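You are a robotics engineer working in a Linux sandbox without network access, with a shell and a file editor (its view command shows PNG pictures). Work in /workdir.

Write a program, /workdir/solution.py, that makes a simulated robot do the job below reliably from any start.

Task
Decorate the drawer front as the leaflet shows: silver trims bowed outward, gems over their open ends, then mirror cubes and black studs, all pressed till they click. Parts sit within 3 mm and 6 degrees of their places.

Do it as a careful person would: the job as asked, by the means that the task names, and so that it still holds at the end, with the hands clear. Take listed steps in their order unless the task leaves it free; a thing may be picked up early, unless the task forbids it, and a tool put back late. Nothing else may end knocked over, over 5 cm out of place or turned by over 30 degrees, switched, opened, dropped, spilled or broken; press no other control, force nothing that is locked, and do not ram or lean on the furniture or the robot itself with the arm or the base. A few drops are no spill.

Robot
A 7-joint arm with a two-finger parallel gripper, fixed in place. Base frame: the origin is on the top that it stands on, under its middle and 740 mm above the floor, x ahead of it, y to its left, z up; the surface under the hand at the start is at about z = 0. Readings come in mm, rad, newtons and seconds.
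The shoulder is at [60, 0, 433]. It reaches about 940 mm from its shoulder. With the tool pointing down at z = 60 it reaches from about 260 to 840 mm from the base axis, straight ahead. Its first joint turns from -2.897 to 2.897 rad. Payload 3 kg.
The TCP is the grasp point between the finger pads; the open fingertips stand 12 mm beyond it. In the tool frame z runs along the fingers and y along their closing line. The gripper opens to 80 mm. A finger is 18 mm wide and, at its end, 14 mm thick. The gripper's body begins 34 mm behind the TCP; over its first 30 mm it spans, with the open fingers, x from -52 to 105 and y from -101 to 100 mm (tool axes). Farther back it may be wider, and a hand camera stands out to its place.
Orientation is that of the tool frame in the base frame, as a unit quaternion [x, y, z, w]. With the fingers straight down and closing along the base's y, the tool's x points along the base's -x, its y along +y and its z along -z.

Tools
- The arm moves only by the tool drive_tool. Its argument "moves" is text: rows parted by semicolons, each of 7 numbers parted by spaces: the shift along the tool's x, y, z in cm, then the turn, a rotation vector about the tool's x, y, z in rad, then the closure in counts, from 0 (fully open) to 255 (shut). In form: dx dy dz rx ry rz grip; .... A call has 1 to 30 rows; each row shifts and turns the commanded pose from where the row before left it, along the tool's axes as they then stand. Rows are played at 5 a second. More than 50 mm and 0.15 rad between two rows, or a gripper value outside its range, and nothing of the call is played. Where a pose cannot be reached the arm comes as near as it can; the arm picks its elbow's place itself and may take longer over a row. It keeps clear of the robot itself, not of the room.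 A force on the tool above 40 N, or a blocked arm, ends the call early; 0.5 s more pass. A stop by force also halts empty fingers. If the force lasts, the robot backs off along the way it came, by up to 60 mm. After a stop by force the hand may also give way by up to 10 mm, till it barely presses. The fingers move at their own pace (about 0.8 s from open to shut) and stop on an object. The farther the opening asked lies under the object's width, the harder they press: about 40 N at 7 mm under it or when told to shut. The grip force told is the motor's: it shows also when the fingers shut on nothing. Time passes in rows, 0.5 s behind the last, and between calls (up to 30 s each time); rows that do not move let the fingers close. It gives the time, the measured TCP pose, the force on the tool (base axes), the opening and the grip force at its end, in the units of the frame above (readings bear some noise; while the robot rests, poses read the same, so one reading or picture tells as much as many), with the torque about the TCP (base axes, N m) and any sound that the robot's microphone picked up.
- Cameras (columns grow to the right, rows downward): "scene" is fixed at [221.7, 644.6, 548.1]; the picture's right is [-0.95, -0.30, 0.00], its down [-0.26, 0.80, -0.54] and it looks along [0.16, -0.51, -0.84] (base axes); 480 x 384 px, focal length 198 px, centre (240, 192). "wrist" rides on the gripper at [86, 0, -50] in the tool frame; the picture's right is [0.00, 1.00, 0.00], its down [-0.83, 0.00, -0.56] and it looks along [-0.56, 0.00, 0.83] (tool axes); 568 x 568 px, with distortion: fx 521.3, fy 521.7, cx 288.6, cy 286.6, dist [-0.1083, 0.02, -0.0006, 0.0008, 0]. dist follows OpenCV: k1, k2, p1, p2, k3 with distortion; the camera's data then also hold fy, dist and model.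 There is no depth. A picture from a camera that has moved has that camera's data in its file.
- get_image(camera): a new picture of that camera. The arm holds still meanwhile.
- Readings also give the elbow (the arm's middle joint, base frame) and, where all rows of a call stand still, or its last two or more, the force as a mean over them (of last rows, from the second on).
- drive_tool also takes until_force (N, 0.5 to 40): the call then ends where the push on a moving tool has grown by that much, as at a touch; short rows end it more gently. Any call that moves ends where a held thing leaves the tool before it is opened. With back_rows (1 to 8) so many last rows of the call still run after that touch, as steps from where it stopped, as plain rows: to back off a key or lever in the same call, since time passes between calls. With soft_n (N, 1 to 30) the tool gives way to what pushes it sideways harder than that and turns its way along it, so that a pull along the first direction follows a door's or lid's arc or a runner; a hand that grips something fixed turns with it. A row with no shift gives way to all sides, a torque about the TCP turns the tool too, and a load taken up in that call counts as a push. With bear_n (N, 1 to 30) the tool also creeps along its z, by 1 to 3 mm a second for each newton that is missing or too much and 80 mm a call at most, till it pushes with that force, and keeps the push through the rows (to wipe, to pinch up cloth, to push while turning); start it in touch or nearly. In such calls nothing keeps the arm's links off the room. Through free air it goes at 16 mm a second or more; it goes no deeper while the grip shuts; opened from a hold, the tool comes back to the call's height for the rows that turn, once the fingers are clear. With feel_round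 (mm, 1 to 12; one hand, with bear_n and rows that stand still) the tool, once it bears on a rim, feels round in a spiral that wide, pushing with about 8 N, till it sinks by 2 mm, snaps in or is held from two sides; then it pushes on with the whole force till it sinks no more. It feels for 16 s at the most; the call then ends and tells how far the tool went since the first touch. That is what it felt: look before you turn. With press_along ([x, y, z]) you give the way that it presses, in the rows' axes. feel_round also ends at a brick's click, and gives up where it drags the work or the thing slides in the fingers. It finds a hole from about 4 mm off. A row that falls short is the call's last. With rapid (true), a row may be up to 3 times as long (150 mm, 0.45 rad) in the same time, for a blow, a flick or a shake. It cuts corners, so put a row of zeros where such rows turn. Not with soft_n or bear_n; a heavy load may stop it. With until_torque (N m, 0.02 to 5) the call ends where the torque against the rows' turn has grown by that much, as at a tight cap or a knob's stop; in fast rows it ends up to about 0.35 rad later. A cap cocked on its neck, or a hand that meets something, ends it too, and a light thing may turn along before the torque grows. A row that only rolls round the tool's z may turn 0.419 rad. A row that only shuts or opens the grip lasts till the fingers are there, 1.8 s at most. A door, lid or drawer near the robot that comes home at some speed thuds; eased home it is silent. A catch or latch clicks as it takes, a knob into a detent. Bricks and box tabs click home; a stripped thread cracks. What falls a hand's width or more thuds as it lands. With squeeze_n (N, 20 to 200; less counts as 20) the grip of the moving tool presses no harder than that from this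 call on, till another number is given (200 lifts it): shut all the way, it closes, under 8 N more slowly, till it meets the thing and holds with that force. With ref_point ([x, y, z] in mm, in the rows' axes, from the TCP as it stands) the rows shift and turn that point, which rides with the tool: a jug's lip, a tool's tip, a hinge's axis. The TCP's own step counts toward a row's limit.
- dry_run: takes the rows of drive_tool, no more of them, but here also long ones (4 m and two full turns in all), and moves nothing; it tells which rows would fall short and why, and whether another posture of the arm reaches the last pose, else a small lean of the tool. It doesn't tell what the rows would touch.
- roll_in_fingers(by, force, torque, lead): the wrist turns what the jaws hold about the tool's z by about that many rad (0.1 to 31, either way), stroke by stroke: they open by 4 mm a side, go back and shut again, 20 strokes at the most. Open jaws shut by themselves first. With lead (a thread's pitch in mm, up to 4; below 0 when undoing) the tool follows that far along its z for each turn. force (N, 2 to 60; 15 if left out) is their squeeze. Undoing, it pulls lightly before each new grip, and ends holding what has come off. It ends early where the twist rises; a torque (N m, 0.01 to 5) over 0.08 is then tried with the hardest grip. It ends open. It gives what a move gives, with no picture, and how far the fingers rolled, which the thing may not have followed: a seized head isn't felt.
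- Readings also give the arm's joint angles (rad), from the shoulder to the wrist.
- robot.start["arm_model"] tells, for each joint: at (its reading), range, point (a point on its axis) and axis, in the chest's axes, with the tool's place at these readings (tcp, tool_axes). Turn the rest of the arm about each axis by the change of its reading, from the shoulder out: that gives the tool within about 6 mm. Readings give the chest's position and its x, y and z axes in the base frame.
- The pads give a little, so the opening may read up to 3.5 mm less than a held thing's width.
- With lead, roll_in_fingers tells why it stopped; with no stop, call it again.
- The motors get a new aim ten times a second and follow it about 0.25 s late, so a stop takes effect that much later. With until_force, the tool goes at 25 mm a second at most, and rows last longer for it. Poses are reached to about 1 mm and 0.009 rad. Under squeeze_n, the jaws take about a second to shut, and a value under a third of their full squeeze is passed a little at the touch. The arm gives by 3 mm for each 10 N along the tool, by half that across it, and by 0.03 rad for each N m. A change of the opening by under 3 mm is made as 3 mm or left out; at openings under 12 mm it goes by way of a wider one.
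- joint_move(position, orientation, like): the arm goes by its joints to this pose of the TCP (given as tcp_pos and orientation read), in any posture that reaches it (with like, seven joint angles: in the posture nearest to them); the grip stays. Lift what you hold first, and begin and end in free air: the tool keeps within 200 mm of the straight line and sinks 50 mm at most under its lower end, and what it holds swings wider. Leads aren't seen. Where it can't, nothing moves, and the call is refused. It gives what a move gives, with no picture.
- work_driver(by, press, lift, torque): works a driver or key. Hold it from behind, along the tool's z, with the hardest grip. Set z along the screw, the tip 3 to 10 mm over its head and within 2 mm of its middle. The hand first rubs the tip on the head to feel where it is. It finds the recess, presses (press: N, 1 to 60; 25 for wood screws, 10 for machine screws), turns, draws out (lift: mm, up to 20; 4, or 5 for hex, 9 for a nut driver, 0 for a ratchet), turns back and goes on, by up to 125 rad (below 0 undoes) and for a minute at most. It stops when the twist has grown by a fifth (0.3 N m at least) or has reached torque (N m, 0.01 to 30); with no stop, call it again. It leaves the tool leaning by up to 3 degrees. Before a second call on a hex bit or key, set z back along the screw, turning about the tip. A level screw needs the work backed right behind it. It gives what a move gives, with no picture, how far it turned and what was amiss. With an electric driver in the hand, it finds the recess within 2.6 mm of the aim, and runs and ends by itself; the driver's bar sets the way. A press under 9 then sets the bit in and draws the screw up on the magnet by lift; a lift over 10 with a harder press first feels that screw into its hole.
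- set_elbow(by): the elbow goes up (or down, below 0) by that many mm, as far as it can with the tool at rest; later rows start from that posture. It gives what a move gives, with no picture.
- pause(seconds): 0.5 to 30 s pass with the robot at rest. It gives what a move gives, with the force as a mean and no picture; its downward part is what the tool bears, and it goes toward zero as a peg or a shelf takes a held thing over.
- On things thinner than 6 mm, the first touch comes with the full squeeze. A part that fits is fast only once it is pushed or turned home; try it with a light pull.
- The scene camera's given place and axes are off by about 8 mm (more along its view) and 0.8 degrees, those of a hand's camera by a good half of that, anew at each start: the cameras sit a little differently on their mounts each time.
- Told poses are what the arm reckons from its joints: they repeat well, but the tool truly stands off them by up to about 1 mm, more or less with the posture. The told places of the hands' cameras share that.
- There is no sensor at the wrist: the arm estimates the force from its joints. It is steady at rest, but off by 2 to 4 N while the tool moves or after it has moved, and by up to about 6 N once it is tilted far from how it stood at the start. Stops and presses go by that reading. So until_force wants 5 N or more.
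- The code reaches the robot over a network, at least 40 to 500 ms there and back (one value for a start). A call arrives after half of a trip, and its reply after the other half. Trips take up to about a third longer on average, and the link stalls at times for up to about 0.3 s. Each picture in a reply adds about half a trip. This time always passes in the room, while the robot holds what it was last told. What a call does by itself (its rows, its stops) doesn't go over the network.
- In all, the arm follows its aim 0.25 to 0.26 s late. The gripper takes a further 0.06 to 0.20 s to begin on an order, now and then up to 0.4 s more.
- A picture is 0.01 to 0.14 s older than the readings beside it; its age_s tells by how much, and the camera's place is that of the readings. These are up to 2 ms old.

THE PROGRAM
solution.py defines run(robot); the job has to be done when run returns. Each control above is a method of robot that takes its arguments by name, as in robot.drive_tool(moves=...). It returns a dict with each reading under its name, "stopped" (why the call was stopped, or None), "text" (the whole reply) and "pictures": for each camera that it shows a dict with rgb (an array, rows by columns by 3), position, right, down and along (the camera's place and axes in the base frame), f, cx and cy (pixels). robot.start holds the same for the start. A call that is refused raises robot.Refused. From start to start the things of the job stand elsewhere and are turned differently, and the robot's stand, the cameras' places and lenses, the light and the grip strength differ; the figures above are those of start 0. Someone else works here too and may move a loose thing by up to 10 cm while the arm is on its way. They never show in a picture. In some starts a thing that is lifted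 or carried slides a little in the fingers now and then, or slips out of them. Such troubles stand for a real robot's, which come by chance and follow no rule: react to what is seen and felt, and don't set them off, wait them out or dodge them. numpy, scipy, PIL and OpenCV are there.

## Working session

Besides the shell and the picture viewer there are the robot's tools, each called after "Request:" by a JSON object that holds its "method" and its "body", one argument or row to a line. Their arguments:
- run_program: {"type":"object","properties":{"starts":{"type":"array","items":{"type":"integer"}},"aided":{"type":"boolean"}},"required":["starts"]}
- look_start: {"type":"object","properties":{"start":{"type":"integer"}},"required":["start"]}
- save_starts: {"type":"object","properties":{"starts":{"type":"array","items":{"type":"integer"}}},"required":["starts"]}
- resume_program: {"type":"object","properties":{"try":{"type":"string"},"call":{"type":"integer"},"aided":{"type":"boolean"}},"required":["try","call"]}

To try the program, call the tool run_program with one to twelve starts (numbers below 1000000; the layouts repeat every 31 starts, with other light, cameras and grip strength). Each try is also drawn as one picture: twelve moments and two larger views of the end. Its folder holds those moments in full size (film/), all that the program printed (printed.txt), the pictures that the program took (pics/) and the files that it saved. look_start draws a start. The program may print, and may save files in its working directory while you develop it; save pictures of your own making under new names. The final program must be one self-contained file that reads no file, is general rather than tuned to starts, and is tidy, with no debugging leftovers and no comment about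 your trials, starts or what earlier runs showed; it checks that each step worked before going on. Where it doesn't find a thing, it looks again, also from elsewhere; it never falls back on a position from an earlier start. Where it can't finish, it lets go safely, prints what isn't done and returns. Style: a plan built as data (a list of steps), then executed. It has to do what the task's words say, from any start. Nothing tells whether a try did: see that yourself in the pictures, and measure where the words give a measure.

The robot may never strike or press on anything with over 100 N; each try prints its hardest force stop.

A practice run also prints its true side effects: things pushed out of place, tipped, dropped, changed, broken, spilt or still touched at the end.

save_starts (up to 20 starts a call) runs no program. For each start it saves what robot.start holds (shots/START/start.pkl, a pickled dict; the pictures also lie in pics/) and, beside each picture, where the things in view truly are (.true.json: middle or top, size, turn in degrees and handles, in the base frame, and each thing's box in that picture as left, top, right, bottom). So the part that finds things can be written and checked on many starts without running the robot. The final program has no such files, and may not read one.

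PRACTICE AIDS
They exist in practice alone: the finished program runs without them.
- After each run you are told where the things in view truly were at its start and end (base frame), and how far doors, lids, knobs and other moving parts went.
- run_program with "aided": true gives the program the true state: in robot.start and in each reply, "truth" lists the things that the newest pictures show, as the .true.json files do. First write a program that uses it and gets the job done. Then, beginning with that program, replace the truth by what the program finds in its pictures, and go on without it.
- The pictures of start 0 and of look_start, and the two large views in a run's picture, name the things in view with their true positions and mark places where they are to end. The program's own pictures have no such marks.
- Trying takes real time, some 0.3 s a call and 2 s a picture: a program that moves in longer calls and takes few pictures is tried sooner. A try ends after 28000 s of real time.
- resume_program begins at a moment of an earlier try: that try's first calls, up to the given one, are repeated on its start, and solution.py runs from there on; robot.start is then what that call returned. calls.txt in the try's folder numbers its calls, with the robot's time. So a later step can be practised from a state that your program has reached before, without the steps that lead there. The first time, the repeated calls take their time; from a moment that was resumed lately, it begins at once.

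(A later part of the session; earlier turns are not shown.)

View /workdir/runs/034_start25/film.png

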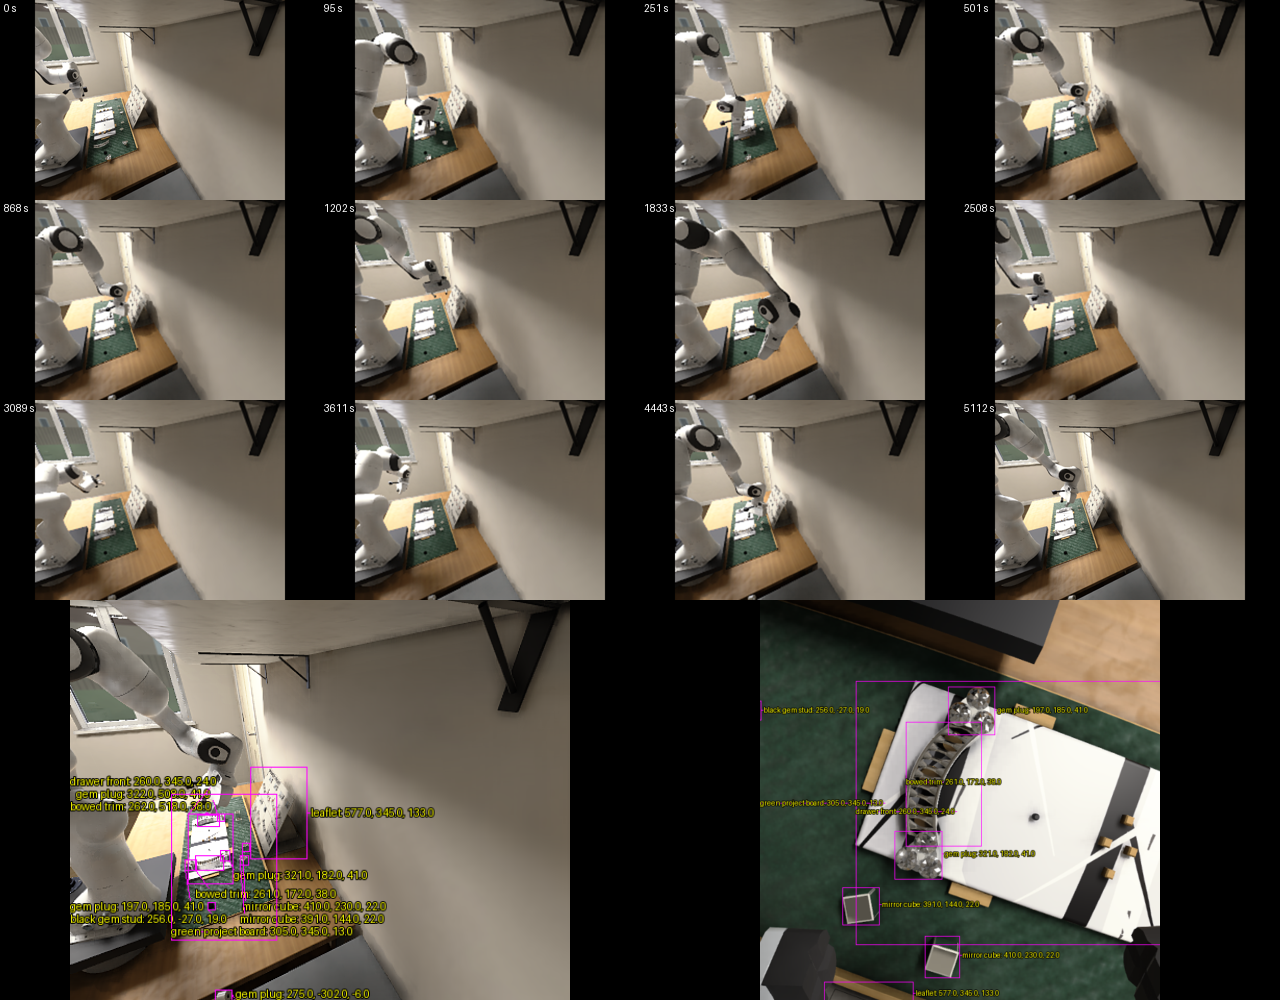

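```bash
cd /workdir && wc -l src/*.py && cat src/10_head.py src/20_kin.py src/30_arm.py
```

```text
  177 src/10_head.py
  200 src/20_kin.py
  215 src/30_arm.py
  148 src/40_vision.py
  256 src/50_parts.py
  180 src/60_plan.py
  446 src/70_job.py
 1622 total
"""Decorate the drawer front: trims, gems, mirror cubes and black studs, each pressed till it clicks.

Lengths are in mm, angles in degrees, forces in N. A pose is a 4 x 4 matrix in the base frame.
A part's frame has its origin under its middle. The drawer's frame lies on the table under the
drawer's middle, with x along the drawer and y toward the leaflet.
"""
import contextlib
import copy
import functools
import itertools
import re
from dataclasses import dataclass, replace

import cv2
import numpy as np
from scipy import ndimage, optimize
from scipy.spatial.transform import Rotation


class Trouble(Exception):
    """A step did not work out."""


# ---------------------------------------------------------------- geometry

UP = np.array([0.0, 0.0, 1.0])


def pose(x=0.0, y=0.0, z=0.0, yaw=0.0, pitch=0.0):
    out = np.eye(4)
    out[:3, :3] = Rotation.from_euler("ZY", [yaw, pitch], degrees=True).as_matrix()
    out[:3, 3] = x, y, z
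    return out


def hand_pose(point, yaw, lean):
    """The fingers point down at this point; a positive lean raises the camera's side."""
    return pose(*point, yaw, 180 + lean)


def shifted(frame, by):
    out = frame.copy()
    out[:3, 3] += by
    return out


def placed(frame, points):
    return np.asarray(points, float) @ frame[:3, :3].T + frame[:3, 3]


def local(frame, points):
    return (np.asarray(points, float) - frame[:3, 3]) @ frame[:3, :3]


def yaw_of(frame):
    return np.degrees(np.arctan2(frame[1, 0], frame[0, 0]))


def apart(a, b):
    """The level distance between two poses."""
    return np.linalg.norm(a[:2, 3] - b[:2, 3])


def dot(a, b):
    return (a * b).sum(-1)


def ring(radius, z, x=0.0, y=0.0, count=20):
    angle = np.arange(count) * 2 * np.pi / count
    return np.stack([x + radius * np.cos(angle), y + radius * np.sin(angle), np.full(count, z)], 1)


def square(half, z, x=0.0, y=0.0):
    return np.array([[x + a * half, y + b * half, z] for a, b in ((1, 1), (-1, 1), (-1, -1), (1, -1))])


def block(x0, x1, y0, y1, z0, z1):
    return np.array(list(itertools.product((x0, x1), (y0, y1), (z0, z1))), float)


def lattice(xs, ys, zs):
    return np.array(list(itertools.product(xs, ys, zs)), float)


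def grid_points(frame, xs, ys):
    x, y = np.meshgrid(xs, ys)
    return placed(frame, np.stack([x, y, 0 * x], -1))


def within(x, y, box, margin=0):
    return (x > box[0] - margin) & (x < box[1] + margin) & (y > box[2] - margin) & (y < box[3] + margin)


# ---------------------------------------------------------------- the things of the job

BOARD_TOP, SEAT, PEG_TOP = 10.0, 26.0, 38.0
BOARD = (-435, 435, -120, 210)
DRAWER = (-225, 225, -80.5, 80.5)
SIGNS = (1, -1)

TRIM_PLACES = [pose(179.4, 0, SEAT, 0), pose(-179.4, 0, SEAT, 180)]
GEM_PLACES = [pose(162.8 * a, 64.4 * b, SEAT) for a in SIGNS for b in SIGNS]
INNER_CUBE_PLACES = [pose(12.7 * a, 0, SEAT) for a in SIGNS]
OUTER_CUBE_PLACES = [pose(0, 25.4 * b, SEAT) for b in SIGNS]
STUD_PLACES = [pose(80 * a, 0, SEAT) for a in SIGNS]


def round_peg(x, y, radius, top_radius):
    return np.vstack([ring(radius, SEAT, x, y), ring(radius, 35, x, y), ring(top_radius, PEG_TOP, x, y)])


def square_peg(x, y):
    return np.vstack([square(4, SEAT, x, y), square(4, 35, x, y), square(2.85, PEG_TOP, x, y)])


WOODEN_PEGS = ([round_peg(179.4 * a, 0, 11.2, 9.4) for a in SIGNS]
               + [round_peg(171.8 * a, 36.05 * b, 10.3, 9.4) for a in SIGNS for b in SIGNS]
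               + [square_peg(*place[:2, 3]) for place in INNER_CUBE_PLACES + OUTER_CUBE_PLACES])
METAL_PINS = [round_peg(*place[:2, 3], 3.6, 2.5) for place in GEM_PLACES + STUD_PLACES]
FIXTURES = ([block(*BOARD, 0, BOARD_TOP), block(-435, 435, 198, 210, 0, 26), block(*DRAWER, 0, SEAT),
             block(-238, 238, -31, 31, 0, 22), block(640, 1200, -600, 420, 0, 150)]
            + [block(80 * a, 142 * a, -93, 93, 0, 22) for a in SIGNS] + WOODEN_PEGS + METAL_PINS)
PLATE = (-200, 148, -133, 218)   # the robot stands on it, above the table
ROBOT_PLATE = block(*PLATE, 68, 100)

LOBES = [(0.0, -11.8), (10.2, 5.9), (-10.2, 5.9)]


def trim_edge(side, z, ys):
    return np.stack([np.sqrt(90 ** 2 - ys ** 2) - 90 + 13.5 * side, ys, np.full(len(ys), z)], 1)


def trim_solids():
    cuts = np.linspace(-50.3, 50.3, 9)
    return [np.vstack([trim_edge(side, z, cuts[i:i + 2]) for side in SIGNS for z in (0, 24)]) for i in range(8)]


@dataclass(frozen=True, eq=False)
class Kind:
    name: str
    solids: list      # convex pieces, as corner points
    height: float
    turns: tuple      # the turns that leave it looking the same
    grasps: list      # (grasp point, the hand's yaw, the width between the fingers) in its frame


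TRIM = Kind("trim", trim_solids(), 24, (0,),
            [(placed(pose(-90, yaw=arc), (90, 0, 17)), arc + yaw, 28) for arc in (0, 10, -10, 19, -19) for yaw in (90, 270)])
GEM = Kind("gem", [np.vstack([ring(13.5, 0), ring(13.5, 24.5)])]
           + [np.vstack([ring(10, 25, *lobe), ring(10, 26, *lobe), ring(5.5, 30, *lobe)]) for lobe in LOBES],
           31, (0, 120, 240),
           [(placed(pose(yaw=turn), point), turn + yaw, width) for point, width in (((0, 5.9, 25.5), 40), ((0, 0, 5), 27))
            for turn in (0, 120, 240) for yaw in (90, 270)])
CUBE = Kind("cube", [block(-12.3, 12.3, -12.3, 12.3, 0, 24.5)], 24.5, (0, 90, 180, 270),
            [((0, 0, z), yaw, 24.6) for z in (22, 3) for yaw in (0, 90, 180, 270)])
STUD = Kind("stud", [np.vstack([ring(10, 0), ring(10, 13), ring(5.5, 18)])], 18, tuple(range(0, 360, 30)),
            [((0, 0, z), yaw, 20) for z in (14, 4) for yaw in range(0, 360, 30)])


@dataclass(eq=False)
class Part:
    kind: Kind
    pose: np.ndarray

    def solids(self):
        return [placed(self.pose, solid) for solid in self.kind.solids]

    def middle(self):
        return placed(self.pose, (0, 0, self.kind.height / 2))

    def rest(self):
        """Its pose if it lay as it does, but on a level top with its middle over the origin."""
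        return shifted(self.pose, -np.r_[self.middle()[:2], np.vstack(self.solids())[:, 2].min()])

    def upright(self):
        return self.pose[2, 2] > 0.9


# ---------------------------------------------------------------- the arm's shape and the room it has

SHOULDER = np.array([60.0, 0.0, 433.0])
UPPER_ARM, ELBOW_OFFSET, FOREARM, WRIST_OFFSET, HAND = 316.0, 82.5, 384.0, 88.0, 207.0
JOINT_LIMITS = np.array([[-2.862, 2.862], [-1.728, 1.728], [-2.862, 2.862], [0.105, 3.037],
                         [-2.862, 2.862], [-0.576, 3.124], [-3.648, 2.077]])
CAMERA_PLACE, CAMERA_AXIS = np.array([86.0, 0.0, -50.0]), np.array([-0.562, 0.0, 0.827])
CAMERA_DOWN_LEAN = 34


def inverse(frame, samples=240):
    """Joint angles (rad) that put the TCP at this pose, for many angles of the last joint."""
    q7 = np.linspace(*JOINT_LIMITS[6], samples)
    x, y, z, tcp = frame[:3].T
    side = np.outer(-np.cos(q7), x) + np.outer(np.sin(q7), y)
    wrist = tcp - HAND * z - WRIST_OFFSET * side - SHOULDER
    along, across = UPPER_ARM * FOREARM - ELBOW_OFFSET ** 2, ELBOW_OFFSET * (UPPER_ARM + FOREARM)

    def angle(a, b, axis):
        return np.arctan2(dot(np.cross(a, b), axis), dot(a, b))

    with np.errstate(invalid="ignore"):
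        stretch = (dot(wrist, wrist) - UPPER_ARM ** 2 - FOREARM ** 2 - 2 * ELBOW_OFFSET ** 2) / 2
        q4 = np.arctan2(across, along) + np.arccos(stretch / np.hypot(along, across))
        ahead = FOREARM + UPPER_ARM * np.cos(q4) + ELBOW_OFFSET * np.sin(q4)
        aside = -ELBOW_OFFSET - UPPER_ARM * np.sin(q4) + ELBOW_OFFSET * np.cos(q4)
        spread = np.arccos(ahead / np.hypot(dot(wrist, side), dot(wrist, z)))
        q6 = (np.arctan2(dot(wrist, side), dot(wrist, z)) + np.stack([spread, -spread]) + 1.5) % (2 * np.pi) - 1.5
        fore = np.cos(q6)[..., None] * z + np.sin(q6)[..., None] * side
        normal = (wrist - ahead[:, None] * fore) / aside[:, None]
        upper = np.cos(q4)[:, None] * fore - np.sin(q4)[:, None] * normal
        q1, q2 = np.arctan2(upper[..., 1], upper[..., 0]), np.arccos(upper[..., 2])
    axis2, axis4 = np.stack([-np.sin(q1), np.cos(q1), 0 * q1], -1), np.cross(fore, normal)
    q3, q5 = angle(axis2, axis4, upper), angle(axis4, np.cross(side, z), fore)
    joints = np.stack(np.broadcast_arrays(q1, q2, q3, q4, q5, q6, q7), -1).reshape(-1, 7)
    mirrored = joints * [1, -1, 1, 1, 1, 1, 1]
    mirrored[:, [0, 2]] -= np.pi * np.sign(mirrored[:, [0, 2]])
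    joints = np.vstack([joints, mirrored])
    return joints[limit_margin(joints) > 0.08]


def limit_margin(joints):
    return np.minimum(joints - JOINT_LIMITS[:, 0], JOINT_LIMITS[:, 1] - joints).min(-1)


class Body:
    """The arm in several postures: the TCP's poses, and balls that enclose the links."""

    def __init__(self, joints):
        cos, sin = np.cos(joints.T)[..., None], np.sin(joints.T)[..., None]
        out = cos[0] * [1, 0, 0] + sin[0] * [0, 1, 0]
        axis2, upper = np.cross(UP, out), sin[1] * out + cos[1] * UP
        axis4 = cos[2] * axis2 + sin[2] * np.cross(upper, axis2)
        bend = np.cross(axis4, upper)
        elbow, fore = SHOULDER + UPPER_ARM * upper + ELBOW_OFFSET * bend, cos[3] * upper + sin[3] * bend
        wrist = elbow + FOREARM * fore - ELBOW_OFFSET * np.cross(axis4, fore)
        axis6 = cos[4] * axis4 + sin[4] * np.cross(fore, axis4)
        swing = np.cross(axis6, fore)
        z, side = cos[5] * fore + sin[5] * swing, sin[5] * fore - cos[5] * swing
        x, y = sin[6] * axis6 - cos[6] * side, sin[6] * side + cos[6] * axis6
        tcp = wrist + WRIST_OFFSET * side + HAND * z
        self.frames = np.tile(np.eye(4), (len(joints), 1, 1))
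        self.frames[:, :3] = np.stack([x, y, z, tcp], -1)
        trunk = [(SHOULDER + 75 * a * axis2, 60) for a in SIGNS] + [(SHOULDER + d * upper, 60) for d in (120, 190)]
        elbow = [(elbow + 60 * a * axis4, 58) for a in SIGNS] + [(wrist - d * fore, 60) for d in (324, 270)]
        links = [(wrist - 210 * fore + 20 * axis6, 60), (wrist - 130 * fore + 80 * axis6, 35),
                 (wrist - 65 * fore + 85 * axis6, 35), (wrist + 70 * axis6, 58), (wrist, 55),
                 (tcp - 232 * z, 52), (tcp - 190 * z, 52), (tcp - 135 * z, 46)]
        hand = ([(tcp - 122 * z - 62 * y, 28), (tcp - 60 * z + 92 * x, 19), (tcp - 72 * z - 36 * x, 21)]
                + [(tcp - back * z + wide * y, 28) for back in (60, 85) for wide in (-76, -38, 0, 38, 76)])
        self.trunk, self.links = self.pack(trunk), self.pack(elbow + links)
        self.lower, self.whole = self.pack(links + hand), self.pack(elbow + links + hand)

    @staticmethod
    def pack(balls):
        return np.stack([centre for centre, _ in balls], 1), np.array([radius for _, radius in balls], float)

    def own_room(self):
        """How far the arm stays from itself and from its stand."""
        centres, radii = self.whole
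        stand = [((60, 0, 100), SHOULDER, 84), ((-20, -20, 100), (60, 20, 170), 72),
                 (ROBOT_PLATE.min(0), ROBOT_PLATE.max(0), 0), ((-164, 173, 100), (-164, 173, 2000), 30)]
        gaps = [(np.linalg.norm(centres - np.clip(centres, low, high), axis=-1) - radii - thick).min(1)
                for low, high, thick in stand]
        (centres, radii), (trunk, trunk_radii) = self.lower, self.trunk
        between = np.linalg.norm(centres[:, :, None] - trunk[:, None], axis=-1) - radii[:, None] - trunk_radii
        return np.minimum.reduce(gaps + [between.min((1, 2))])


@functools.cache
def finger_points(opening):
    """Points on the fingers, in the tool frame."""
    levels = []
    for z in np.linspace(12, -34, 13):
        half, thick = np.interp(z, (-34, 12), (11, 9)), np.interp(z, (-34, -8, 12), (27, 17, 14))
        offsets = opening / 2 + np.linspace(0, thick, 6)
        levels.append(lattice(np.linspace(-half, half, 7), np.r_[offsets, -offsets], [z]))
    return np.vstack(levels)


PALM_POINTS = np.vstack([lattice(np.linspace(-22, 22, 5), np.linspace(-101, 101, 21), [-34]),
                         lattice([-32, 32], np.linspace(-101, 101, 21), [-50, -75, -100]),
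                         lattice([-52, -40], [-16, 0, 16], [-55, -70, -85]),
                         lattice([75], [-14, 0, 14], [-57]), lattice([96], [-14, 0, 14], [-42]),
                         lattice([108], [-14, 0, 14], [-62])])


class Relief:
    """How high things stand, on a grid of millimetres over the table."""

    CORNER, SHAPE = np.array([-400, -900]), (2000, 1600)

    def __init__(self, solids):
        self.heights = np.zeros(self.SHAPE, np.uint8)
        for solid in sorted(solids, key=lambda points: points[:, 2].max()):
            outline = cv2.convexHull(np.round((solid[:, :2] - self.CORNER) * 16).astype(np.int32))
            cv2.fillConvexPoly(self.heights, outline, int(round(solid[:, 2].max())), shift=4)
        self.widened = {}

    def gap(self, points, margin):
        """How high the points are above everything within the margin around them."""
        if margin not in self.widened:
            shape = cv2.MORPH_ELLIPSE if margin < 6 else cv2.MORPH_RECT
            self.widened[margin] = cv2.dilate(self.heights, cv2.getStructuringElement(shape, (2 * margin + 1,) * 2))
        cells = np.clip(np.round(points[..., :2] - self.CORNER).astype(int), 0, np.array(self.SHAPE[::-1]) - 1)
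        return points[..., 2] - self.widened[margin][cells[..., 1], cells[..., 0]]

    def shortfall(self, frame, opening):
        """How much higher the hand, opened that far, would have to be to stay clear at this pose."""
        return max(0, 1.5 - self.gap(placed(frame, finger_points(opening)), 1).min(),
                   6 - self.gap(placed(frame, PALM_POINTS), 8).min())


class World:
    """What the program knows of the room."""

    def __init__(self):
        self.drawer = None
        self.loose, self.fitted = [], []
        self.failures, self.blocked = [], []   # hand poses that did not work out, postures in which the arm was stopped

    def changed(self, part, *instead):
        """The same world with a loose part taken away, or replaced."""
        world = copy.copy(self)
        world.loose = [other for other in self.loose if other is not part] + list(instead)
        return world

    def mistrust(self, frame):
        """The extra cost of a hand pose that is like those that failed."""
        return 3 * sum(apart(frame, other) < 12 and frame[:3, 0] @ other[:3, 0] > 0.99 for other in self.failures)

    def relief(self):
        solids = [ROBOT_PLATE]
        if self.drawer is not None:
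            solids += [placed(self.drawer, solid) for solid in FIXTURES]
        for part in self.loose + self.fitted:
            solids += part.solids()
        return Relief(solids)

    def room(self, body):
        """How much room the arm has to spare toward the table, the leaflet, the wall and the shelf on it."""
        centres, radii = body.links
        floor = (centres[..., 2] - radii).min(1) - 55
        centres, radii = body.whole
        if self.drawer is None:   # the wall may be on any side
            x, y, z = 1000, np.linalg.norm(centres[..., :2] - SHOULDER[:2], axis=-1) - 200, centres[..., 2]
        else:
            x, y, z = local(self.drawer, centres).transpose(2, 0, 1)
        leaflet = np.maximum(np.maximum((219 + 0.5 * z - y) * 0.89, z - 270), abs(x - 50) - 280)
        shelf = np.hypot(np.maximum(0, 82 - y), np.maximum(0, 758 - z))
        return np.minimum(floor, (np.minimum.reduce([leaflet, 405 - y, shelf]) - radii).min(1) - 12)

    def postures(self, frame):
        """The postures in which the arm is clear at this pose, and how strained each one is."""
        joints = inverse(frame)
        joints = joints[(joints[:, 5] < 2.3) & (joints[:, 3] > 0.6)]
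        palm = placed(frame, PALM_POINTS)
        off_base = np.linalg.norm(palm - np.clip(palm, (60, 0, 100), SHOULDER), axis=1).min() - 96
        if not len(joints) or off_base < 0:
            return joints[:0], np.zeros(0)
        body = Body(joints)
        own, room = body.own_room(), self.room(body)
        strain = (0.4 * joints[:, 2] ** 2 + 0.4 * joints[:, 4] ** 2 + 0.04 * np.maximum(0, 30 - own)
                  + 0.01 * np.maximum(0, 30 - room) + 4 * np.maximum(0, 0.3 - limit_margin(joints))
                  + np.maximum(0, 1.1 - joints[:, 3]) + 0.2 * max(0, 12 - off_base))
        clear = (own > 8) & (room > 0)
        return joints[clear], strain[clear]

    def strain(self, *frames):
        """The strain of the easiest posture that serves all these nearby poses."""
        joints, strain = self.postures(frames[0])
        for frame in frames[1:]:
            if not len(joints):
                break
            others, other_strain = self.postures(frame)
            near = abs(joints[:, None] - others).max(-1) < 0.45
            strain = np.maximum(strain, np.where(near, other_strain, np.inf).min(1, initial=np.inf))
        return strain.min(initial=np.inf)


# ---------------------------------------------------------------- moving the arm

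OPEN, SHUT = 80.0, 0.0
NO_LOAD = np.zeros((0, 3))


def stand_off(frame):
    """The same pose, a little higher and farther from the robot's base."""
    outward = (frame[:3, 3] - SHOULDER) * (1, 1, 0)
    return shifted(frame, 40 * (outward / np.linalg.norm(outward) + UP))


class Arm:
    """The robot's controls, in terms of poses."""

    def __init__(self, robot, world):
        self.robot, self.world = robot, world
        self.reply = robot.start
        self.aim, self.opening = self.pose, OPEN
        self.load, self.load_width = NO_LOAD, 0.0   # the held part's points in the tool frame, and its width
        self.clicks = 0

    @property
    def pose(self):
        frame = pose(*self.reply["tcp_pos"])
        frame[:3, :3] = Rotation.from_quat(self.reply["orientation"]).as_matrix()
        return frame

    @property
    def joints(self):
        return np.array(self.reply["joint angles"], float)

    @property
    def force(self):
        return np.array(self.reply["ft_force"], float)

    @property
    def width(self):
        return self.reply["grip_width"]

    def call(self, control, **arguments):
        """Use a control, keep its readings, count the clicks that are heard and watch the hold."""
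        reply = getattr(self.robot, control)(**arguments)
        if "tcp_pos" in reply:
            self.reply = reply
        heard = " ".join(line for line in reply["text"].splitlines() if line.startswith("heard"))
        self.clicks += ("snap" in heard or "click" in heard) - ("pop" in heard)   # a pop is a catch letting go
        if len(self.load) and (self.width < self.load_width - 4 or "left the tool" in str(reply.get("stopped"))):
            self.aim, self.load = self.pose, NO_LOAD
            raise Trouble("the part slipped out of the fingers")
        return reply

    def go(self, goal=None, step=40.0, opening=None, still=0, **options):
        """Move in a straight line, so many mm a row, then stand for some rows. False if stopped."""
        goal = self.aim if goal is None else goal
        self.opening = self.opening if opening is None else opening
        shift = goal[:3, 3] - self.aim[:3, 3]
        turn = Rotation.from_matrix(self.aim[:3, :3].T @ goal[:3, :3]).as_rotvec()
        count = int(np.ceil(max(np.linalg.norm(shift) / step, np.linalg.norm(turn) / 0.12) - 1e-6))
        rows = []
        for i in range(count):
            axes = self.aim[:3, :3] @ Rotation.from_rotvec(turn * i / count).as_matrix()
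            rows.append([*(shift @ axes / count / 10), *(turn / count)])
        rows += [[0] * 6] * (still if count else max(still, 1))
        grip = int(round(255 * (1 - np.clip(self.opening, SHUT, OPEN) / OPEN)))
        lines = [" ".join(f"{value:.5f}" for value in row) + f" {grip}" for row in rows]
        for first in range(0, len(lines), 30):
            if self.call("drive_tool", moves=";".join(lines[first:first + 30]), **options)["stopped"]:
                self.aim = self.pose
                return False
        self.aim = goal
        return True

    def reaches(self, goal):
        """Whether a straight move gets to this point from the arm's present posture."""
        shift = local(self.aim, goal[:3, 3]) / 10
        reply = self.robot.dry_run(moves=" ".join(f"{value:.4f}" for value in shift) + " 0 0 0 255")
        return all(float(miss) < 1.5 for miss in re.findall(r"short by ([\d.]+) mm", reply["text"]))

    def open(self, opening):
        """Set the fingers' opening, with the arm at rest."""
        if opening != self.opening:
            self.go(opening=opening)

    def settle(self):
        """Make up for how far the arm stands off its aim."""
        aim = self.aim
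        miss = aim[:3, 3] - self.pose[:3, 3]
        if 0.35 < np.linalg.norm(miss[:2]) < 3:
            self.go(shifted(aim, miss * (1, 1, 0)))
            self.aim = aim

    def travel(self, goal, onward=None):
        """Go through free air to the goal; a cramped start or end is left or entered in a straight line."""
        def arrive():
            return self.swing_to(goal, onward) or (self.swing_to(stand_off(goal), goal) and self.go(goal, step=12))

        if not (arrive() or (self.back_out() and arrive())):
            raise Trouble("the arm finds no way to where it has to go")

    def swing_to(self, goal, onward=None):
        """Go to the goal by the joints, in a posture that also suits the onward pose. False if there is no way."""
        relief = self.world.relief()
        joints, cost = self.world.postures(goal)
        if onward is not None:
            others, other_cost = self.world.postures(onward)
            jumps = abs(joints[:, None] - others).max(-1)
            cost = cost + (other_cost + 4 * jumps).min(1, initial=100)
        cost = cost + 0.02 * ((joints - self.joints) ** 2).sum(1)
        for _ in range(4):
            if not np.isfinite(cost).any():
                break
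            end = joints[cost.argmin()]
            cost[abs(joints - end).max(1) < 0.25] = np.inf
            for route in self.routes(end, relief):
                try:
                    for via in route[:-1]:
                        self.swing(Body(via[None]).frames[0], via)
                    self.swing(goal, end)
                    return True
                except self.robot.Refused as refusal:
                    note("REFUSED", refusal, self.joints, route)
        return False

    def swing(self, goal, joints):
        """One move by the joints. If something stops the arm, it goes back and shuns that posture from then on."""
        def move(frame, like):
            reply = self.call("joint_move", position=frame[:3, 3].tolist(), like=like.tolist(),
                              orientation=Rotation.from_matrix(frame[:3, :3]).as_quat().tolist())
            self.aim = self.pose if reply["stopped"] else frame
            return reply["stopped"]

        start = self.pose, self.joints
        stopped = move(goal, joints)
        if stopped:
            self.world.blocked.append(self.joints)
            move(*start)
            raise Trouble(f"the arm was stopped on its way: {stopped}")

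    def routes(self, end, relief):
        """Lists of postures that lead to the end: low and direct, else by way of raised postures."""
        def hub(joints):
            x, y = Body(joints[None]).frames[0, :2, 3] - SHOULDER[:2]
            return np.array([np.arctan2(y, x), -0.3, 0, 2.5, 0, 0.95, joints[6]])

        for raised in (False, True):
            stops = [self.joints, hub(self.joints), hub(end), end] if raised else [self.joints, end]
            legs = [self.route(a, b, relief, 3) for a, b in zip(stops, stops[1:])]
            if all(legs):
                yield sum(legs, [])

    def route(self, start, end, relief, depth):
        """Postures that lead from start to end; a way that is not clear is split in the middle."""
        if self.clear(start, end, relief):
            return [end]
        middle = (start + end) / 2
        frames = Body(np.array([start, middle, end])).frames
        level = max(frames[1, 2, 3], frames[[0, 2], 2, 3].mean())
        for rise in (8, 50, 140) if depth else ():
            via = shifted(frames[1], UP * (level + rise - frames[1, 2, 3]))
            joints, strain = self.world.postures(via)
            if len(joints):
                via = joints[(((joints - middle) ** 2).sum(1) + 0.1 * strain).argmin()]
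                if abs(via - middle).max() < 0.8 and self.clear(via, via, relief):
                    first = self.route(start, via, relief, depth - 1)
                    second = first and self.route(via, end, relief, depth - 1)
                    if second:
                        return first + second
        return None

    def clear(self, start, end, relief):
        """Whether the arm and its load stay clear while the joints turn evenly from start to end."""
        path = np.linspace(start, end, 3 + int(abs(end - start).max() / 0.04))
        for blocked in self.world.blocked:
            distance = abs(path - blocked)[:, :6].max(1)
            if distance.min() < min(0.2, distance[0] - 0.01):
                return False
        body = Body(path)
        points = np.vstack([lattice([-10, 10], [-55, -30, 0, 30, 55], [12]), PALM_POINTS[::2], self.load])
        points = points @ body.frames[:, :3, :3].transpose(0, 2, 1) + body.frames[:, None, :3, 3]
        spare = np.stack([body.own_room() - 6, self.world.room(body) + 2, relief.gap(points, 12).min(1) - 12])
        if (spare < np.minimum(0, spare[:, :1] - 1)).any() or (spare[:, -1] < -6).any():
            return False
        tcp = body.frames[:, :3, 3]
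        astray = np.linalg.norm(tcp - np.linspace(tcp[0], tcp[-1], len(tcp)), axis=1).max()
        return astray < 150 and tcp[:, 2].min() > tcp[[0, -1], 2].min() - 35

    def view_poses(self, point, distance, yaws, leans):
        """Hand poses from which the camera looks at the point, the handiest first."""
        relief, found = self.world.relief(), []
        for rank, lean in enumerate(leans):
            for yaw in yaws:
                frame = hand_pose((0, 0, 0), yaw, lean)
                eye = point - frame[:3, :3] @ CAMERA_AXIS * distance
                frame[:3, 3] = eye - frame[:3, :3] @ CAMERA_PLACE
                joints, strain = self.world.postures(frame)
                if len(joints) and relief.gap(np.linspace(point + 40 * UP, eye, 20), 8).min() > 0:
                    cost = strain + 0.03 * ((joints - self.joints) ** 2).sum(1)
                    found.append((cost.min() + 0.5 * rank, frame))
            if any(cost < 0.5 * rank + 0.8 for cost, _ in found):
                break
        return [frame for _, frame in sorted(found, key=lambda entry: entry[0])]

    def aim_camera(self, point, distance, yaws=range(0, 360, 20), leans=(34, 46, 22, 58, 10, 0)):
        """Bring the camera that far from the point, looking at it. False if there is no way."""
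        frames = self.view_poses(np.asarray(point, float), distance, yaws, leans)[:4]
        if any(self.swing_to(frame) for frame in frames):
            return True
        return bool(frames) and self.back_out() and any(self.swing_to(frame) for frame in frames)

    def back_out(self):
        """Rise a little, away from the base. False if the arm has no room for that."""
        goal = stand_off(self.aim)
        return len(self.world.postures(goal)[0]) > 0 and self.go(goal, step=12)
```

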